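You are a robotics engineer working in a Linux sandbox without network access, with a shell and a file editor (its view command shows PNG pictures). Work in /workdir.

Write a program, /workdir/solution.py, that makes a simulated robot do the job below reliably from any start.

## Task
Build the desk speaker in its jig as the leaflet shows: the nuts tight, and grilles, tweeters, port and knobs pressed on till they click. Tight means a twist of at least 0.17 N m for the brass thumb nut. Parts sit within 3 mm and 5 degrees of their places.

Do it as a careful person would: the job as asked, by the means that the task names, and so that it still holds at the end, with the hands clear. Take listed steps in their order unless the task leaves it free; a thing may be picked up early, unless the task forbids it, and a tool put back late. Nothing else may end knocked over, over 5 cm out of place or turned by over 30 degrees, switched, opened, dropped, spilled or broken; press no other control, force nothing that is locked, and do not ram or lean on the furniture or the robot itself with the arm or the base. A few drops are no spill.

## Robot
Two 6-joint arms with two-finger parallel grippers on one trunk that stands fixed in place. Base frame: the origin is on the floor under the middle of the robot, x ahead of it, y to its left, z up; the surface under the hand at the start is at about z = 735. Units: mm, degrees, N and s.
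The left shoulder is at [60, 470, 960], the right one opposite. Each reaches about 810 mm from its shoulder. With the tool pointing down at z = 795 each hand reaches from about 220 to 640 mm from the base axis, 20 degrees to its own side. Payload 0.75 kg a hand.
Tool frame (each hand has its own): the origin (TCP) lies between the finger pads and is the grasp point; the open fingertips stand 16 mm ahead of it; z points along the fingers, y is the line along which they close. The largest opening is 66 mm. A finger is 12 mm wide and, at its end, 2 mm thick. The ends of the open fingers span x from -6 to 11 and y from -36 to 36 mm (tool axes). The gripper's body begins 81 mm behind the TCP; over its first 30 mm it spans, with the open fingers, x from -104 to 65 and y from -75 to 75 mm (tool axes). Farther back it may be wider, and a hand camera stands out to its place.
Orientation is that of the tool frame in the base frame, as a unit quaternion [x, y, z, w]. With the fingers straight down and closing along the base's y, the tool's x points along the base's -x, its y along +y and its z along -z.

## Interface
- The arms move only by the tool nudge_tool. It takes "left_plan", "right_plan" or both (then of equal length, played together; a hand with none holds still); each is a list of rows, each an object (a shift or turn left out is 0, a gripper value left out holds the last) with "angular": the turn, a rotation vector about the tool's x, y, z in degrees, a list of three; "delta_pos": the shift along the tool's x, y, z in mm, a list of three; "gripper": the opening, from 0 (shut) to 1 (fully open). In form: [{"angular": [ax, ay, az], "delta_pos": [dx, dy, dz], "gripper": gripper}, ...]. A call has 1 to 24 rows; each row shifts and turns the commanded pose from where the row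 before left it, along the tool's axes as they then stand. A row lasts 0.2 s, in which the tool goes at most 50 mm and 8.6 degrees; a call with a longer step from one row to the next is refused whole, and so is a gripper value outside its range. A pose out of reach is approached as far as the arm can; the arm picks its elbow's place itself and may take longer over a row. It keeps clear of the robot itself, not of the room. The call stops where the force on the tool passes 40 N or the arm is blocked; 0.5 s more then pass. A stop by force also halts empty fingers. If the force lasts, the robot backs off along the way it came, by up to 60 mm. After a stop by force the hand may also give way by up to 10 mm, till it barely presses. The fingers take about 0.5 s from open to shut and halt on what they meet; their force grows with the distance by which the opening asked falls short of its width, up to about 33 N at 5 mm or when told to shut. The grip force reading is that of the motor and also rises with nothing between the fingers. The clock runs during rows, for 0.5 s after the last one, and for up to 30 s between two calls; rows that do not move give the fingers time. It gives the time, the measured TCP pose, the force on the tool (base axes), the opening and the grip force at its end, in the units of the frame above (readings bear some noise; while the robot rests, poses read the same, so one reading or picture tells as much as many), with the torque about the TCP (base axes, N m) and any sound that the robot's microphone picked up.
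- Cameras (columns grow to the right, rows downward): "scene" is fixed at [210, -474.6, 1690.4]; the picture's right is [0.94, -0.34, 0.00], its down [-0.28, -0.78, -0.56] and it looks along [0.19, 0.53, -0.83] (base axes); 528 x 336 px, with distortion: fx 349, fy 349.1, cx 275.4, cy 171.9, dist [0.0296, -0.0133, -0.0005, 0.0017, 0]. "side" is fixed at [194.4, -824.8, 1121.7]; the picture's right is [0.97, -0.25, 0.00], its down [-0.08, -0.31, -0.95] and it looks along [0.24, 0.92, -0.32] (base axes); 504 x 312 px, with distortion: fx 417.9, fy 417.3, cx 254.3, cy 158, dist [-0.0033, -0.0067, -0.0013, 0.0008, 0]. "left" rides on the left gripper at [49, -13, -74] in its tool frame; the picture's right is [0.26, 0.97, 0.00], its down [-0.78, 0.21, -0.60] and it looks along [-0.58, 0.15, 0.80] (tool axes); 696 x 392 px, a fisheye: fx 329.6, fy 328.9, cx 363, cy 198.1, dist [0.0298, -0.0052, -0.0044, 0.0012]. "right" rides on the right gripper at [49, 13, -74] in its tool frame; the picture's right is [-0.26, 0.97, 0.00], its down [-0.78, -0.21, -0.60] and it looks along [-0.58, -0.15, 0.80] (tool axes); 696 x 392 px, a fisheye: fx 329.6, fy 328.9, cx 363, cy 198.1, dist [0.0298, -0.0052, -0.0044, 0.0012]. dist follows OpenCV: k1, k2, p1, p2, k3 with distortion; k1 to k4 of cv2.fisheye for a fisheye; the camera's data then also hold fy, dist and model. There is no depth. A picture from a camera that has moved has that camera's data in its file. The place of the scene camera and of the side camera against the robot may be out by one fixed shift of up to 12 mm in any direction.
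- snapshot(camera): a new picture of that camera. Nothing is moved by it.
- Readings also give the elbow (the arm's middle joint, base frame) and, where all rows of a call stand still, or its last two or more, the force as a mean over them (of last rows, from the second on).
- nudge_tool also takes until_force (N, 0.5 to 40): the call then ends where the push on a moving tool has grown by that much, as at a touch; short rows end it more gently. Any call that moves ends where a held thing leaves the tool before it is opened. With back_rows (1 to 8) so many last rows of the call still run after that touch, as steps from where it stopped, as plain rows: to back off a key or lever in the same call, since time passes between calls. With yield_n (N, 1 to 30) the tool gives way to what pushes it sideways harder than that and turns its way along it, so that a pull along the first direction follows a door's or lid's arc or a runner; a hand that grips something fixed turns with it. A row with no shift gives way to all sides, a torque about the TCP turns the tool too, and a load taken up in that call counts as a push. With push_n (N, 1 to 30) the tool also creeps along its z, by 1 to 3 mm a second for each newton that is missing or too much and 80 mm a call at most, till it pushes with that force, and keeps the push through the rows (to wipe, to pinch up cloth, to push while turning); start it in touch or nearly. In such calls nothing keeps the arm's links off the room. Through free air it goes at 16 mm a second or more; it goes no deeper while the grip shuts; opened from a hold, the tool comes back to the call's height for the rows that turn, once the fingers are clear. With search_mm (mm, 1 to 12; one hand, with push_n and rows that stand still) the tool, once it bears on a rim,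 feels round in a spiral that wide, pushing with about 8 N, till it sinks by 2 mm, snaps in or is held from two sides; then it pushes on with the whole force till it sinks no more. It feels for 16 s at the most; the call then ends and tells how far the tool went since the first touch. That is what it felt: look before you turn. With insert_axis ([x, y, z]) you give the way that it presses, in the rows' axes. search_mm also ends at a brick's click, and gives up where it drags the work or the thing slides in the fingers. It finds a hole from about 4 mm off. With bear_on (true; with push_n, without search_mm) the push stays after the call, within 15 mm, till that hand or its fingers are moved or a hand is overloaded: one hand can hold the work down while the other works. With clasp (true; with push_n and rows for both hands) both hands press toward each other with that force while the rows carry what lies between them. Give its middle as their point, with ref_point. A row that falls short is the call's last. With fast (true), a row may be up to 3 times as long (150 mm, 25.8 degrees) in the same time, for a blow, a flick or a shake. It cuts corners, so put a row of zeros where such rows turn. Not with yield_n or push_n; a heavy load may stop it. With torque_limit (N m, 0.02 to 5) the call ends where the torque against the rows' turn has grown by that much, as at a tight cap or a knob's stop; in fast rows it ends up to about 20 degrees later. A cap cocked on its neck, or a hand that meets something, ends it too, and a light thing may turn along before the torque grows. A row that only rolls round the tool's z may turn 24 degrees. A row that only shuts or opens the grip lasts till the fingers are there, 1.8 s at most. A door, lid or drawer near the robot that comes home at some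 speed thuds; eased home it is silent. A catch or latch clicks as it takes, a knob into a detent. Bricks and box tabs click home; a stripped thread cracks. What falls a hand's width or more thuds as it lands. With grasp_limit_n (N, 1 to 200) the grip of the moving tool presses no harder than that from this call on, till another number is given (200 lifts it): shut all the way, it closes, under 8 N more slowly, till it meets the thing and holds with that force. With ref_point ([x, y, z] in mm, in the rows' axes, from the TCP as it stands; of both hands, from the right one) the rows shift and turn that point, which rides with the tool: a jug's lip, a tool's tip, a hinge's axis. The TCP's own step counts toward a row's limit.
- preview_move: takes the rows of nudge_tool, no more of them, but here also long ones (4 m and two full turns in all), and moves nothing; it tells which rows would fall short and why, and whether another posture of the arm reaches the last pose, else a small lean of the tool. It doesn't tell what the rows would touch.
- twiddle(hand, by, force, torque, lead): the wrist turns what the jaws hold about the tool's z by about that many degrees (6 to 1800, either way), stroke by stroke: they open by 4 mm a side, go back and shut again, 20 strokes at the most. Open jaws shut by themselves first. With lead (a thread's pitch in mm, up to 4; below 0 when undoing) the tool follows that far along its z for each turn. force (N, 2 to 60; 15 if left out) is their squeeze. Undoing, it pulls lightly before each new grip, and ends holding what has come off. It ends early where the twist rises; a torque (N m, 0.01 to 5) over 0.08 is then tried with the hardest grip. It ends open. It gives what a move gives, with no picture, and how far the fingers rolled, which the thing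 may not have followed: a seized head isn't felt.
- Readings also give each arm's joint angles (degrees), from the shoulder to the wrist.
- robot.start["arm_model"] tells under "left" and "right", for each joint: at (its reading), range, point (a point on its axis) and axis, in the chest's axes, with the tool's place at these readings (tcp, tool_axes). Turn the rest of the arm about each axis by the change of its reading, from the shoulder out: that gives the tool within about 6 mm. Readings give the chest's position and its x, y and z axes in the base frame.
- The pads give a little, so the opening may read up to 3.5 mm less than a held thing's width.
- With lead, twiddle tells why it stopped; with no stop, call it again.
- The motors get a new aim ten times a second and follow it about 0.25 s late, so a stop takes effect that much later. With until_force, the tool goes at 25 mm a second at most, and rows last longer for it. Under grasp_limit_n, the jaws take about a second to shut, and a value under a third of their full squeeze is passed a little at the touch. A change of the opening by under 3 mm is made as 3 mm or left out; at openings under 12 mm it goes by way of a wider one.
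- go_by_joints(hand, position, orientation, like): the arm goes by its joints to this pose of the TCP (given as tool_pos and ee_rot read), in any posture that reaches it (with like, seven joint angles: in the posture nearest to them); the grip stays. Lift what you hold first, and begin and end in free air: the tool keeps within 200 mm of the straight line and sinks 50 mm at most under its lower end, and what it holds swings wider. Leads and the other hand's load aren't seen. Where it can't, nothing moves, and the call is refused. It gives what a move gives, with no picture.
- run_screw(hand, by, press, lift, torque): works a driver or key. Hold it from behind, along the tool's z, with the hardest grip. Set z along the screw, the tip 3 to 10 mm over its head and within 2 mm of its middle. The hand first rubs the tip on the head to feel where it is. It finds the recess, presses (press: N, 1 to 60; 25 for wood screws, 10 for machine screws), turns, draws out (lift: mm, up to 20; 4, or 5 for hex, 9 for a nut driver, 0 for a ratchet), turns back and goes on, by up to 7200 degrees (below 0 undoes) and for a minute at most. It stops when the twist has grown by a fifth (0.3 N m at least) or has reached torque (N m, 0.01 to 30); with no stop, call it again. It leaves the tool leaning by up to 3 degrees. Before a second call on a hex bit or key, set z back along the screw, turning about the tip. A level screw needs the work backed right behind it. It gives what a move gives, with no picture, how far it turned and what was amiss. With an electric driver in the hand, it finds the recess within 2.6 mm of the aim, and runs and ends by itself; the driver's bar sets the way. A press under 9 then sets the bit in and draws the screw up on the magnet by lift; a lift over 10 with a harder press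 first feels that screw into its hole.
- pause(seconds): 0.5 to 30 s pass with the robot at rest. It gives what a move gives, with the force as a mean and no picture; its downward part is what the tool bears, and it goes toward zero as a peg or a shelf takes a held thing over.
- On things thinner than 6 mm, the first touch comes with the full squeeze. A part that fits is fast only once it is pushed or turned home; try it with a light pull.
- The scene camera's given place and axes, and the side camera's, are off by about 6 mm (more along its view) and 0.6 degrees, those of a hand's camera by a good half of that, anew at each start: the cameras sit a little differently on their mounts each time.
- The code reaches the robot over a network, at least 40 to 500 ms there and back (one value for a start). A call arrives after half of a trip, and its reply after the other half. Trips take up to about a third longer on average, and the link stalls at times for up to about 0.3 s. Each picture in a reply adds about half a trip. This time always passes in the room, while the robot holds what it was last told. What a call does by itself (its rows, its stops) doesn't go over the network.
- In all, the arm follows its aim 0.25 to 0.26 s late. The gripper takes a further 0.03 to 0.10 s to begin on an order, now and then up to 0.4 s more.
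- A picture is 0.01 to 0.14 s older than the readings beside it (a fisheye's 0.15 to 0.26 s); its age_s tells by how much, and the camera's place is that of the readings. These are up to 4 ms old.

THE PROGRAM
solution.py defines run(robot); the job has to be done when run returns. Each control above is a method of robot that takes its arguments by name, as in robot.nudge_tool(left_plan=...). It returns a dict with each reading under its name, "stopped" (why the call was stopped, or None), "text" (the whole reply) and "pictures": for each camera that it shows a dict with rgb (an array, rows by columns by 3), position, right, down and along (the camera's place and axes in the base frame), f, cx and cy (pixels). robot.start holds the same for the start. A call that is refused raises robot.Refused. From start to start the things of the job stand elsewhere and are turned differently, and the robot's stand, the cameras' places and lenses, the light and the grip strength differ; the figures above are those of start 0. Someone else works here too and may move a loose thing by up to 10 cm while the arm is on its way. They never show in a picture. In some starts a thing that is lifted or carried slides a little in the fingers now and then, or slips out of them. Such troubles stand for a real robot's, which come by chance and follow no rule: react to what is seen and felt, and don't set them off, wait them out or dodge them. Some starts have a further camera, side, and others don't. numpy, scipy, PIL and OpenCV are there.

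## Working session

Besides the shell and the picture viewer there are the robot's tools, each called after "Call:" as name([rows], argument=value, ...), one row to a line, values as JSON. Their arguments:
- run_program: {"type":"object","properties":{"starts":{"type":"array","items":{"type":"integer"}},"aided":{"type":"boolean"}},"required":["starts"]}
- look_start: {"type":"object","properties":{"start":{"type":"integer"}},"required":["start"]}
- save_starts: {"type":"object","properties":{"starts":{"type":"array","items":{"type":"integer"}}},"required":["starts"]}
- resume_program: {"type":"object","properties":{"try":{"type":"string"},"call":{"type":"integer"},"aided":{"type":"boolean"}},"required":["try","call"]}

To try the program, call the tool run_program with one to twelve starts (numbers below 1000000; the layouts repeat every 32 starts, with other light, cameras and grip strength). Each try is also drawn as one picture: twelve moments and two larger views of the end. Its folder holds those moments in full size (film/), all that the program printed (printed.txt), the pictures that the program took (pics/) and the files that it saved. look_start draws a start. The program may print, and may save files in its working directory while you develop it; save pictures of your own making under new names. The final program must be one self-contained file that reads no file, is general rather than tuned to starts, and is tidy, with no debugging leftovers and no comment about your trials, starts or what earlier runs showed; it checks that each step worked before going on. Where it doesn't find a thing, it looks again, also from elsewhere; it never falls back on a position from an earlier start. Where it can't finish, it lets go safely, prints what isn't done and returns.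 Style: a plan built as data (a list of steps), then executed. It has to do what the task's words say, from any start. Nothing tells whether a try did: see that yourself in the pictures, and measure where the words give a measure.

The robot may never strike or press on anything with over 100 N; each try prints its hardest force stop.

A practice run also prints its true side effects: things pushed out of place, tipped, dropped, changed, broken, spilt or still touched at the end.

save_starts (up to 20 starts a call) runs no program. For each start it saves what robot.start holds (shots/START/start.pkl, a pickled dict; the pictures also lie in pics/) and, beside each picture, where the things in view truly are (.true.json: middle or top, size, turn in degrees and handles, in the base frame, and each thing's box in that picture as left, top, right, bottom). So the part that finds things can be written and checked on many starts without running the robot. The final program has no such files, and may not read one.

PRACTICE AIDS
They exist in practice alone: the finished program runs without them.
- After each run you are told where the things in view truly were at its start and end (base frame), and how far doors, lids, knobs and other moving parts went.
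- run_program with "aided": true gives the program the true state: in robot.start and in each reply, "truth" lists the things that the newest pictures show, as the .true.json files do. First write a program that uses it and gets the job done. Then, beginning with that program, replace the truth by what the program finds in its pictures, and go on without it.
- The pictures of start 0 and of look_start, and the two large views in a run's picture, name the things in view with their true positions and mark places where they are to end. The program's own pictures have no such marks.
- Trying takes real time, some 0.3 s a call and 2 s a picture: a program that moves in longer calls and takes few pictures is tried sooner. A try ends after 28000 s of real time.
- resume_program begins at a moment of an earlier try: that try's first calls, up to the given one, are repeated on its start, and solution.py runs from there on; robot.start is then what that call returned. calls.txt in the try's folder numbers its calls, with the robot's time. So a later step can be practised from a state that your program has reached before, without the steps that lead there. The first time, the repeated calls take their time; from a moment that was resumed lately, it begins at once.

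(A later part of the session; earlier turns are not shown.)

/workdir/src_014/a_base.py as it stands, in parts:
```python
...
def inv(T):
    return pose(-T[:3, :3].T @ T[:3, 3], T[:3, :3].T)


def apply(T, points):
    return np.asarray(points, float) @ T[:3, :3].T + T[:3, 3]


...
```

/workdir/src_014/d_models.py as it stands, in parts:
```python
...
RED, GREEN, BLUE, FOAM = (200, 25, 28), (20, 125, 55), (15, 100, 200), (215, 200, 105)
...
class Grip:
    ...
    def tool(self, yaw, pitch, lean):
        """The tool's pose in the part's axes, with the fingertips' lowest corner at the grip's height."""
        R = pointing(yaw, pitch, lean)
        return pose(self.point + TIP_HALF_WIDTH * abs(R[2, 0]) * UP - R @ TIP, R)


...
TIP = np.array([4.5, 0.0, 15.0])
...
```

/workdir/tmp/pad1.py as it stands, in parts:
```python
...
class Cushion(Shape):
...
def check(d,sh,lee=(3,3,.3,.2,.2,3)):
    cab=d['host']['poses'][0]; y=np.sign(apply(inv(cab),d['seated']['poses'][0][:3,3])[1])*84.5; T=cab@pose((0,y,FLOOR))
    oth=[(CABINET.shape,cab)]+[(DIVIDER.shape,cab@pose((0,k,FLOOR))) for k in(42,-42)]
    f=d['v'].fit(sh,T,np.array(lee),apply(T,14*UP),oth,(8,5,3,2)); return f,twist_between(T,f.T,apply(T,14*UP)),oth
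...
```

View /workdir/start0/pics/000_scene.png

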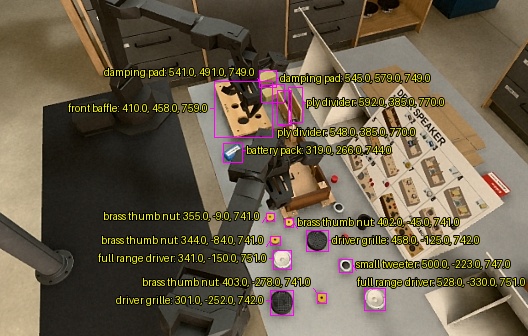

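```bash
cd /workdir/tmp; for s in 7 12 19 23 24 26 27 16 5; do echo "== $s"; python ct.py 014_start$s | grep -E "^[0-9]+ [0-9]+s divider" | sed -E 's/\[[^]]*\]//g; s/sight\([^)]*\)//; s/\|[0-9]+ corner in/|ci/g' | cut -c1-900; done
```

```text
== 7
72 180s divider 0.7 slide_in left 0 0  -90.0  -0.0  shut4.9 held(0.96 1.6 1.0 5.2 0.8 4.5 0.4) L L f62/62 f57/62 f53/55 f50/51 f50/51 |ci | dip(-0.3 1.7 49.9) f45/45 f40/41 f37/36 f22/28 |95 slide from 28.0| seat(q0.54 -4.0 -0.1 36.2 0.2 -6.6 -1.1) |98 TROUBLE divider it sits askew|
98 232s divider 0.9 slide_in left 0 0  -1.0  -0.0  shut4.9 held(0.87 -0.9 0.3 0.6 0.5 3.3 0.5) L L f62/61 f57/57 f53/50 f50/50 |ci | dip(-0.5 -0.7 50.6) f46/47 f42/40 f35/34 f20/20 f8/8 f3/1 f-2/-2 |122 slide from -1.9| seat(q0.93 -0.3 0 1.0 0.2 -0.3 -0.1)
125 280s divider 0.6 slide_in left 0 0  -90.0  -0.0  shut4.9 L L f61/60 f55/55 f51/51 f50/49 |ci | dip(-0.4 -0.4 50.0) f45/46 f42/46 |144 catches | f4/4 f-0/0 f-2/-3 p9/-0.2 |153 squared | L f64/63 f58/57 f52/52 f50/48 |ci | dip(-1.1 0.9 51.2) f47/46 f42/42 f37/38 f33/34 f20/22 f8/11 |169 slide from 11.4| seat(q0.76 -0.4 0.1 17.0 1.0 -2.7 -0.2) |172 TROUBLE divider it sits askew|
172 371s divider 0.3 slide_in left 0 0  -0.2  -0.0  shut4.9 L f64/61 f56/56 f52/52 f50/52 |ci | dip(-0.6 0.7 50.3) f46/47 f42/42 f37/37 f23/24 f10/10 f6/7 f2/2 f-2/-2 |195 slide from -1.9| seat(q0.85 -0.8 0 0.6 0.4 -0.4 -0.1)
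== 12
77 170s divider 3.0 slide_in left 16 0  -91.0  -0.7  shut4.7 L f63/59 f54/56 f51/50 f50/48 |ci | dip(-1.0 0.2 50.7) f46/51 |93 catches | f4/4 f-1/-1 f-2/-1 p9/-0.3 |102 squared | L f63/63 f59/57 f53/53 f50/48 |ci | dip(-0.5 0.8 53.5) f49/54 |113 catches | f4/4 f-1/-1 f-2/-1 p9/-0.6 |122 squared | L f65/63 f59/58 f54/54 f50/52 |ci | dip(-0.4 -1.5 55.6) f51/55 |133 catches | f4/4 f-0/-1 f-2/-2 p9/-0.2 |142 squared | L f66/66 f61/58 f53/50 f50/49 |ci | dip(-0.1 1.3 52.5) f48/52 |153 catches | f4/4 f-1/-1 f-2/-2 p9/-0.5 |162 squared | L f65/62 f57/55 f51/52 f50/54 f50/50 |ci | dip(0.3 1.6 49.8) f45/46 f41/42 f37/38 f33/33 f19/17 f8/9 f5/5 f0/1 f-2/-1 |183 slide from -1.1| seat(q0.96 -0.5 -0.1 0.5 0.3 0.5 0)
186 355s divider 0.6 slide_in left 0 0  -91.0  -0.7  shut4.7 L f64/62 f57/57 f52/52 f50/50 |ci | dip(-0.7 0.8 51.5) f47/48 f44/44 f39/40 f35/35 f21/21 f8/8 f3/4 f-1/-1 f-2/-3 |210 slide from -2.8| seat(q0.89 -0.4 0.1 0.2 0.2 -0.1 0)
== 19
85 221s divider 2.5 slide_in left 16 0  -89.9  0.1  shut5.0 held(0.96 -0.3 0.9 4.4 1.1 1.2 0.1) L f63/63 f58/57 f53/53 f50/51 |ci | dip(-0.5 1.9 49.2) f45/46 f41/40 f35/32 f18/19 f8/8 f4/4 f-0/3 |107 slide from 3.0| seat(q0.81 0 0.1 -0.2 0.5 -0.2 0.1)
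110 274s divider 3.7 slide_in left 8 0  -89.9  0.1  shut4.7 L f64/64 f59/59 f55/56 f51/50 f50/49 |ci | dip(-0.8 -0.3 50.2) f46/44 f39/40 f35/35 f21/21 f8/9 f5/6 f2/2 f-2/-2 |134 slide from -1.5| seat(q0.72 -0.4 0 0.2 0.2 -0.4 0)
== 23
18 32s divider 0.7 slide_in left 0 0  -88.8  1.1  shut4.9 held(0.92 -1.0 1.2 4.5 1.1 0.9 0.5) |33 pivot test 4.0 0.1| |34 pivot test 2.0 0.7| |35 pivot test 0.0 -0.5| |36 pivot test -2.0 0.2| |37 pivot test -4.0 -2.4| |38 pivot test -6.0 -0.4| |39 pivot test -8.0 0.7| |40 pivot test -10.0 0.7| |41 pivot test -12.0 2.6| f4/5 f0/0 f-2/-1 p9/-5.4 |51 squared | L f68/67 f63/61 f56/56 f52/52 f50/50 |ci | dip(-1.3 1.0 49.6) f45/47 f42/44 f39/38 f34/36 f21/22 f8/10 f5/8 |69 slide from 7.8| seat(q0.59 -0.1 0.2 0.3 0.4 -0.5 0)
72 158s divider 0.7 slide_in left 0 0  -88.8  1.1  shut4.9 held(0.91 -0.3 0.5 2.2 0.8 0.8 0.9) |86 pivot test 4.0 0.4| |87 pivot test 2.0 0.1| |88 pivot test 0.0 0.3| |89 pivot test -2.0 0.8| |90 pivot test -4.0 0.8| |91 pivot test -6.0 2.4| |92 pivot test -8.0 2.1| |93 pivot test -10.0 1.6| |94 pivot test -12.0 0.7| held(0.95 0.4 0.2 1.2 0.3 -5.2 -0.1) f4/4 f-0/-1 f-2/-2 p9/-1.0 |104 squared | held(0.97 -0.4 0.3 0.4 1.2 -2.4 0.5) L L f63/62 f58/59 f54/54 f50/51 |ci | dip(-1.8 -0.7 50.0) f46/46 f41/40 f36/35 f21/21 f8/10 f5/5 f1/1 f-2/-1 |124 slide from -0.8| seat(q0.59 0 0 0.2 0.2 -0.3 0.1)
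== 24
67 156s divider 0.7 slide_in left 0 0  -90.4  -0.4  shut4.8 held(0.91 -0.8 1.0 6.8 0.7 5.7 0.3) L L f61/61 f56/58 f54/53 f50/50 |ci | dip(0.3 0.7 50.3) f46/45 f41/40 f36/36 f22/21 f8/8 f4/4 f-0/-2 f-2/-2 |92 slide from -1.8| seat(q0.81 -0.1 -0.1 0.2 0.2 0.1 0)
95 207s divider 2.8 slide_in left 0 0  -90.4  -0.4  shut4.8 held(0.94 -0.1 0.3 1.6 0.4 2.2 0.5) L L f61/62 f58/56 f52/52 f50/50 |ci | dip(-0.7 -0.3 50.3) f46/45 f41/40 f35/35 f21/20 f8/9 f4/5 f0/-1 f-2/-2 |120 slide from -2.2| seat(q0.80 -0.5 0 0.3 0.2 -0.5 -0.1)
== 26
85 192s divider 18.5 slide_in left 28 0  -90.4  -0.4  shut4.9 L f66/66 f61/62 f57/56 f51/52 f50/51 |ci | dip(-1.6 -0.1 49.4) f45/43 f39/38 f34/34 f19/19 f8/11 |106 slide from 11.2| seat(q0.75 -0.5 -0.3 0.3 0.3 -0.1 -0.3)
109 242s divider 5.2 slide_in left 16 0  -90.4  -0.4  shut4.9 held(0.80 2.5 -0.6 2.5 -0.4 3.5 1.2) L L f62/61 f57/56 f52/52 f50/49 |ci | dip(-0.5 -0.3 52.0) f48/49 f45/45 f41/42 f37/40 |130 slide from 39.9| seat(q0.38 0 -0.5 -23.4 0.1 1.6 -0.1) |133 TROUBLE divider it sits askew|
133 291s divider 29.2 slide_in left 8 0  -0.5  -0.4  shut4.9 held(0.57 5.9 0.7 3.3 -1.8 -4.0 0.4) L L f63/63 f59/59 f55/53 f50/49 |ci | dip(-3.8 -1.3 49.0) f44/46 f41/38 f33/33 f19/26 |154 slide from 26.1| seat(q0.25 0 -0.2 -9.5 0.1 -0.8 0) |157 TROUBLE divider it sits askew|
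157 335s divider 1.9 slide_in left 8 0  -0.4  -0.4  |159 LOST divider it is not where it was| |162 look for divider  False | |165 look for divider  False | |168 look for divider  False | |171 look for divider  False | |174 look for divider  True |
174 366s divider 3.8 slide_in left 16 0  -89.3  -0.4  shut0.0 |180 LOST divider the fingers missed it| |183 look for divider  True |
183 386s divider 0.4 slide_in left 0 0  -90.2  -0.4  shut0.0 |189 LOST divider the fingers missed it| |192 look for divider  False | |195 look for divider  True |
== 27
98 238s divider 6.4 slide_in left 40 0  -89.6  0.3  shut5.0 L f63/65 f61/59 f54/51 f50/50 |ci | dip(-1.0 0.3 49.1) f45/42 f37/39 f34/34 f20/19 f8/7 f2/2 f-2/1 |121 slide from 0.5| seat(q0.56 -0.1 -0.5 0.2 0.4 0.1 -0.1)
124 296s divider 0.5 slide_in left 0 0  -89.6  0.3  shut5.0 L f62/63 f59/54 f50/49 |ci | dip(-1.0 -0.1 51.0) f47/50 |139 catches | f4/4 f-1/-1 f-2/-1 p9/0.1 |148 squared | L f61/59 f55/52 f50/48 |ci | dip(-1.8 -1.3 52.3) f48/43 f38/35 f21/19 f8/11 |161 slide from 10.6| seat(q0.97 -0.8 0 0.9 0.1 -0.3 0)
== 16
58 141s divider 10.6 slide_in left 20 0  -90.5  -0.4  shut4.8 held(0.84 -0.8 0.4 2.8 0.6 0.6 0.9) L held(0.82 0 0.1 2.0 0.1 0 0.3) L L f61/59 f54/53 f50/56 f50/50 |ci | dip(2.1 2.0 51.3) f47/51 |81 catches | f4/4 f-0/-1 f-2/-3 p9/-1.3 |90 squared | L f63/62 f57/58 f53/51 f50/48 |ci | dip(1.2 2.0 49.7) f45/48 |101 catches | f4/4 f-1/-3 f-2/-3 p9/-3.1 |110 squared | L f62/62 f57/54 f50/50 |ci | dip(1.3 2.6 49.8) f45/44 f39/41 f37/37 f33/36 |123 slide from 35.4| seat(q0.84 -0.3 0.3 0.4 0.2 0.3 0.1)
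126 267s divider 1.3 slide_in right 8 0  -0.3  -0.4  shut4.8 L L f60/59 f54/54 f50/49 |ci | dip(0.7 -0.9 50.0) f45/46 f41/42 f37/37 f33/33 f19/18 f8/8 f3/3 f-2/-2 f-2/-2 |152 slide from -1.9| seat(q0.63 -0.6 -0.1 0.9 0 -0.1 0)
155 323s divider 4.1 slide_in left 20 0  -90.5  -0.4  shut4.8 held(0.94 2.3 1.1 11.8 0.3 6.9 0) L L f64/61 f57/52 f50/49 |ci | dip(-2.9 -2.2 50.7) f46/51 |173 catches | f4/4 f-0/3 p9/-12.6 |181 squared | L L L f63/61 f56/56 f52/52 f50/49 |ci | dip(-3.5 -2.8 52.5) f48/52 |196 catches | f4/4 f-0/-1 f-2/-3 p9/-6.4 |205 squared | L f65/64 f59/60 f55/53 f50/52 |ci | dip(-1.8 -1.5 52.8) f48/53 |216 catches | f4/5 f0/0 f-2/-3 p9/-5.4 |225 squared | L f61/61 f57/56 f52/50 f50/50 |ci | dip(-4.9 -3.9 51.7) f47/52 |236 catches | f4/5 f0/2 f-2/-1 p9/-8.4 |245 squared | L f64/59 f55/54 f50/49 |ci | dip(-2.6 -2.0 52.3) f48/52 |255 catches | f4/3 f-1/-2 f-2/-2 p9/-6.8 |264 squared | held(0.89 1.0 -1.7 -11.3 -0.1 -1.8 -0.4) f33/32 f28/26 f21/21 f16/15 f10/11 f6/4 f-0/-0 f-4/-0 |281 TROUBLE divider it does not go in|
281 547s divider 4.1 slide_in left 20 0  -90.4  -0.4  shut4.8 L L f64/61 f57/57 f53/52 f50/50 |ci | dip(0.7 1.6 52.9) f48/53 |299 catches | f4/3 f-1/-1 f-2/-1 p9/-0.1 |308 squared | held(0.90 1.3 0.1 2.3 0.9 0.1 0.5) L f62/62 f57/57 f53/54 f50/50 |ci | dip(0.9 1.2 51.4) f47/47 f43/43 f38/44 |321 catches | f4/4 f-1/-1 f-2/-1 p9/-1.2 |330 squared | held(0.92 0 0.4 1.8 1.1 -2.4 0) L L f61/62 f57/58 f54/54 f50/48 |ci | dip(0.6 2.2 49.9) f45/48 f43/46 |344 catches | f4/3 f-1/-2 f-2/-1 p9/-4.4 |353 squared | L L f61/61 f56/53 f50/48 |ci | dip(0.7 1.5 49.2) f45/46 f41/42 f37/40 |367 slide from 40.1| seat(q0.77 0.1 -0.4 0.2 0.2 0.2 0.1)
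== 5
86 187s divider 4.1 slide_in left 28 0  -89.5  0.4  shut4.8 L L L L f63/63 f59/60 f55/56 f51/51 f50/51 |ci | dip(7.8 11.1 52.4) f48/53 |110 catches | f4/11 p9/-0.8 |117 squared | held(0.94 0.6 0.3 5.9 0.3 -9.9 0.2) L L f64/68 f54/60 |128 catches | f4/5 f1/4 p9/-0.5 |136 squared | held(0.93 0.2 -0.1 -0.8 0.3 -10.0 0.1) L L L f61/64 f59/56 f51/53 f50/51 |ci | dip(-7.7 10.4 60.9) f56/60 |151 catches | f4/4 f-0/3 p9/-0.5 |159 squared | held(0.94 0.4 -0.1 -0.8 0.4 -10.0 0.1) L L f61/56 f51/54 f50/52 |ci | dip(-8.3 7.2 61.4) f57/61 |172 catches | f4/5 f0/4 p9/-0.6 |180 squared | held(0.96 0 -0.1 -0.2 0.4 -10.2 0) L L f62/62 f57/56 f52/50 f50/50 |ci | dip(-11.8 5.9 60.2) f56/61 |193 catches | f4/4 f-0/3 p9/-0.6 |201 squared | held(0.87 0.3 -0.8 -3.8 0 -8.4 0.1) f29/28 f23/24 f19/19 f14/15 f11/11 f6/6 f1/3 f-1/2 |218 TROUBLE divider it does not go in|
218 415s divider 4.1 slide_in left 28 0  -89.7  0.4  shut4.8 L L f61/61 f56/54 f50/49 |ci | dip(-1.5 -0.3 51.1) f47/48 f43/43 f39/38 f33/30 f16/17 f8/7 f3/2 f-2/0 |242 slide from 0.3| seat(q0.90 0.1 -0.5 0.4 0.5 0.5 0)
245 461s divider 4.3 slide_in left 16 0  -89.5  0.4  shut4.9 L L f61/62 f58/58 f54/54 f50/51 |ci | dip(-0.6 0.4 50.3) f46/47 f42/43 f38/38 f34/34 f20/21 f8/7 f3/3 f-2/-2 f-2/-2 |271 slide from -1.9| seat(q0.92 -0.7 0 0.2 0.2 -0.3 -0.1)
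```

```bash
cd /workdir/tmp; cat > pad3.py <<'E'
from pad1 import *
sh=Cushion((78,45.5,28),2.5,FOAM)
for d in D:
    f,t,oth=check(d,sh,(3,3,.7,.3,.3,3)); v=d['vh']; R=v.tool[:3,:3]
    cab=d['host']['poses'][0]; y=np.sign(apply(inv(cab),f.T[:3,3])[1])
    lean=np.degrees(np.arcsin(-R[1,2])); pitch=np.degrees(np.arcsin(R[0,2]))
    T0=d['held']['poses'][0]
    print(d['s'],d['c'],d['held']['side'][0],'seat %+d lean(top to +y) %.1f pitch %.0f'%(y,lean,pitch),'tip in pad',apply(inv(T0),apply(v.tool,TIP)).round(1),'err',t[[0,1,5]].round(1),'feed',d['feed'][[0,1,2,5]].round(1),'res',(t-d['feed'])[:2].round(1))
E
python pad3.py
```

```text
5 312 r seat -1 lean(top to +y) -3.9 pitch 16 tip in pad [-8.6 -0.2 23.6] err [-1.8 -0.3  1.1] feed [ 0.6 -0.3 -1.1  0. ] res [-2.4  0. ]
5 334 l seat +1 lean(top to +y) 3.8 pitch -0 tip in pad [-9.2 -0.1 16.5] err [-2.7  0.6  0.2] feed [-1.4  0.8 -4.  -0. ] res [-1.3 -0.3]
7 246 r seat -1 lean(top to +y) -3.3 pitch 14 tip in pad [-12.3  -0.1  25.1] err [-0.   1.   0.8] feed [ 0.7 -0.3 -0.5 -0.1] res [-0.7  1.3]
7 271 l seat +1 lean(top to +y) 3.8 pitch -6 tip in pad [-0.  -0.5 13.8] err [-2.5 -0.8 -1.5] feed [-0.7  0.6 -3.8 -0.2] res [-1.7 -1.4]
12 253 r seat -1 lean(top to +y) -4.1 pitch 0 tip in pad [-9.5  0.3 15.3] err [ 0.2  1.4 -0.1] feed [ 0.5  0.7 -1.9  0.3] res [-0.3  0.8]
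12 278 l seat +1 lean(top to +y) 3.8 pitch 8 tip in pad [-7.9 -0.  16.9] err [-1.5 -0.8 -0.2] feed [ 0.1  0.6 -0.5 -0.2] res [-1.6 -1.4]
19 182 r seat -1 lean(top to +y) -4.4 pitch 24 tip in pad [-4.7  0.1 19.6] err [0.5 3.  1.5] feed [2.  1.5 3.3 0.7] res [-1.6  1.5]
23 149 l seat -1 lean(top to +y) -0.1 pitch 8 tip in pad [-7.1  0.6 18.3] err [-0.6  0.2  0.5] feed [-0.2  1.  -4.5  0.1] res [-0.4 -0.9]
23 174 l seat +1 lean(top to +y) 3.7 pitch 0 tip in pad [ 0.3 -0.2 15. ] err [ 1.8 -0.8  0.1] feed [-0.3  0.7 -1.8  0. ] res [ 2.1 -1.5]
24 146 l seat -1 lean(top to +y) -3.6 pitch 24 tip in pad [-0.6  0.8 22. ] err [ 2.3  1.4 -0.1] feed [ 0.1 -0.2 -2.3 -0.2] res [2.2 1.6]
26 236 r seat -1 lean(top to +y) -4.1 pitch 17 tip in pad [-1.6 -0.  21. ] err [ 0.   0.7 -0.1] feed [-1.   0.2 -1.6  0.2] res [1.  0.6]
26 261 l seat +1 lean(top to +y) -0.3 pitch 8 tip in pad [-6.9  0.  19.1] err [-0.3  2.   0.9] feed [-0.1  0.6 -3.1 -0.1] res [-0.2  1.4]
27 199 r seat -1 lean(top to +y) -3.9 pitch -0 tip in pad [-3.5  0.2 17.7] err [-0.8  0.9 -0.7] feed [-1.1 -1.1 -3.1 -0.2] res [0.3 2. ]
27 221 l seat +1 lean(top to +y) 4.0 pitch -0 tip in pad [-9.  -0.3 15.3] err [ 1.6 -2.7 -0.1] feed [ 0.6 -1.1 -2.1 -0.1] res [ 1.  -1.6]
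16 409 r seat -1 lean(top to +y) -4.0 pitch -0 tip in pad [ 0.   0.2 17.2] err [ 2.4 -0.4  0.5] feed [-1.4 -1.3 -2.6  0.4] res [3.8 0.9]
```

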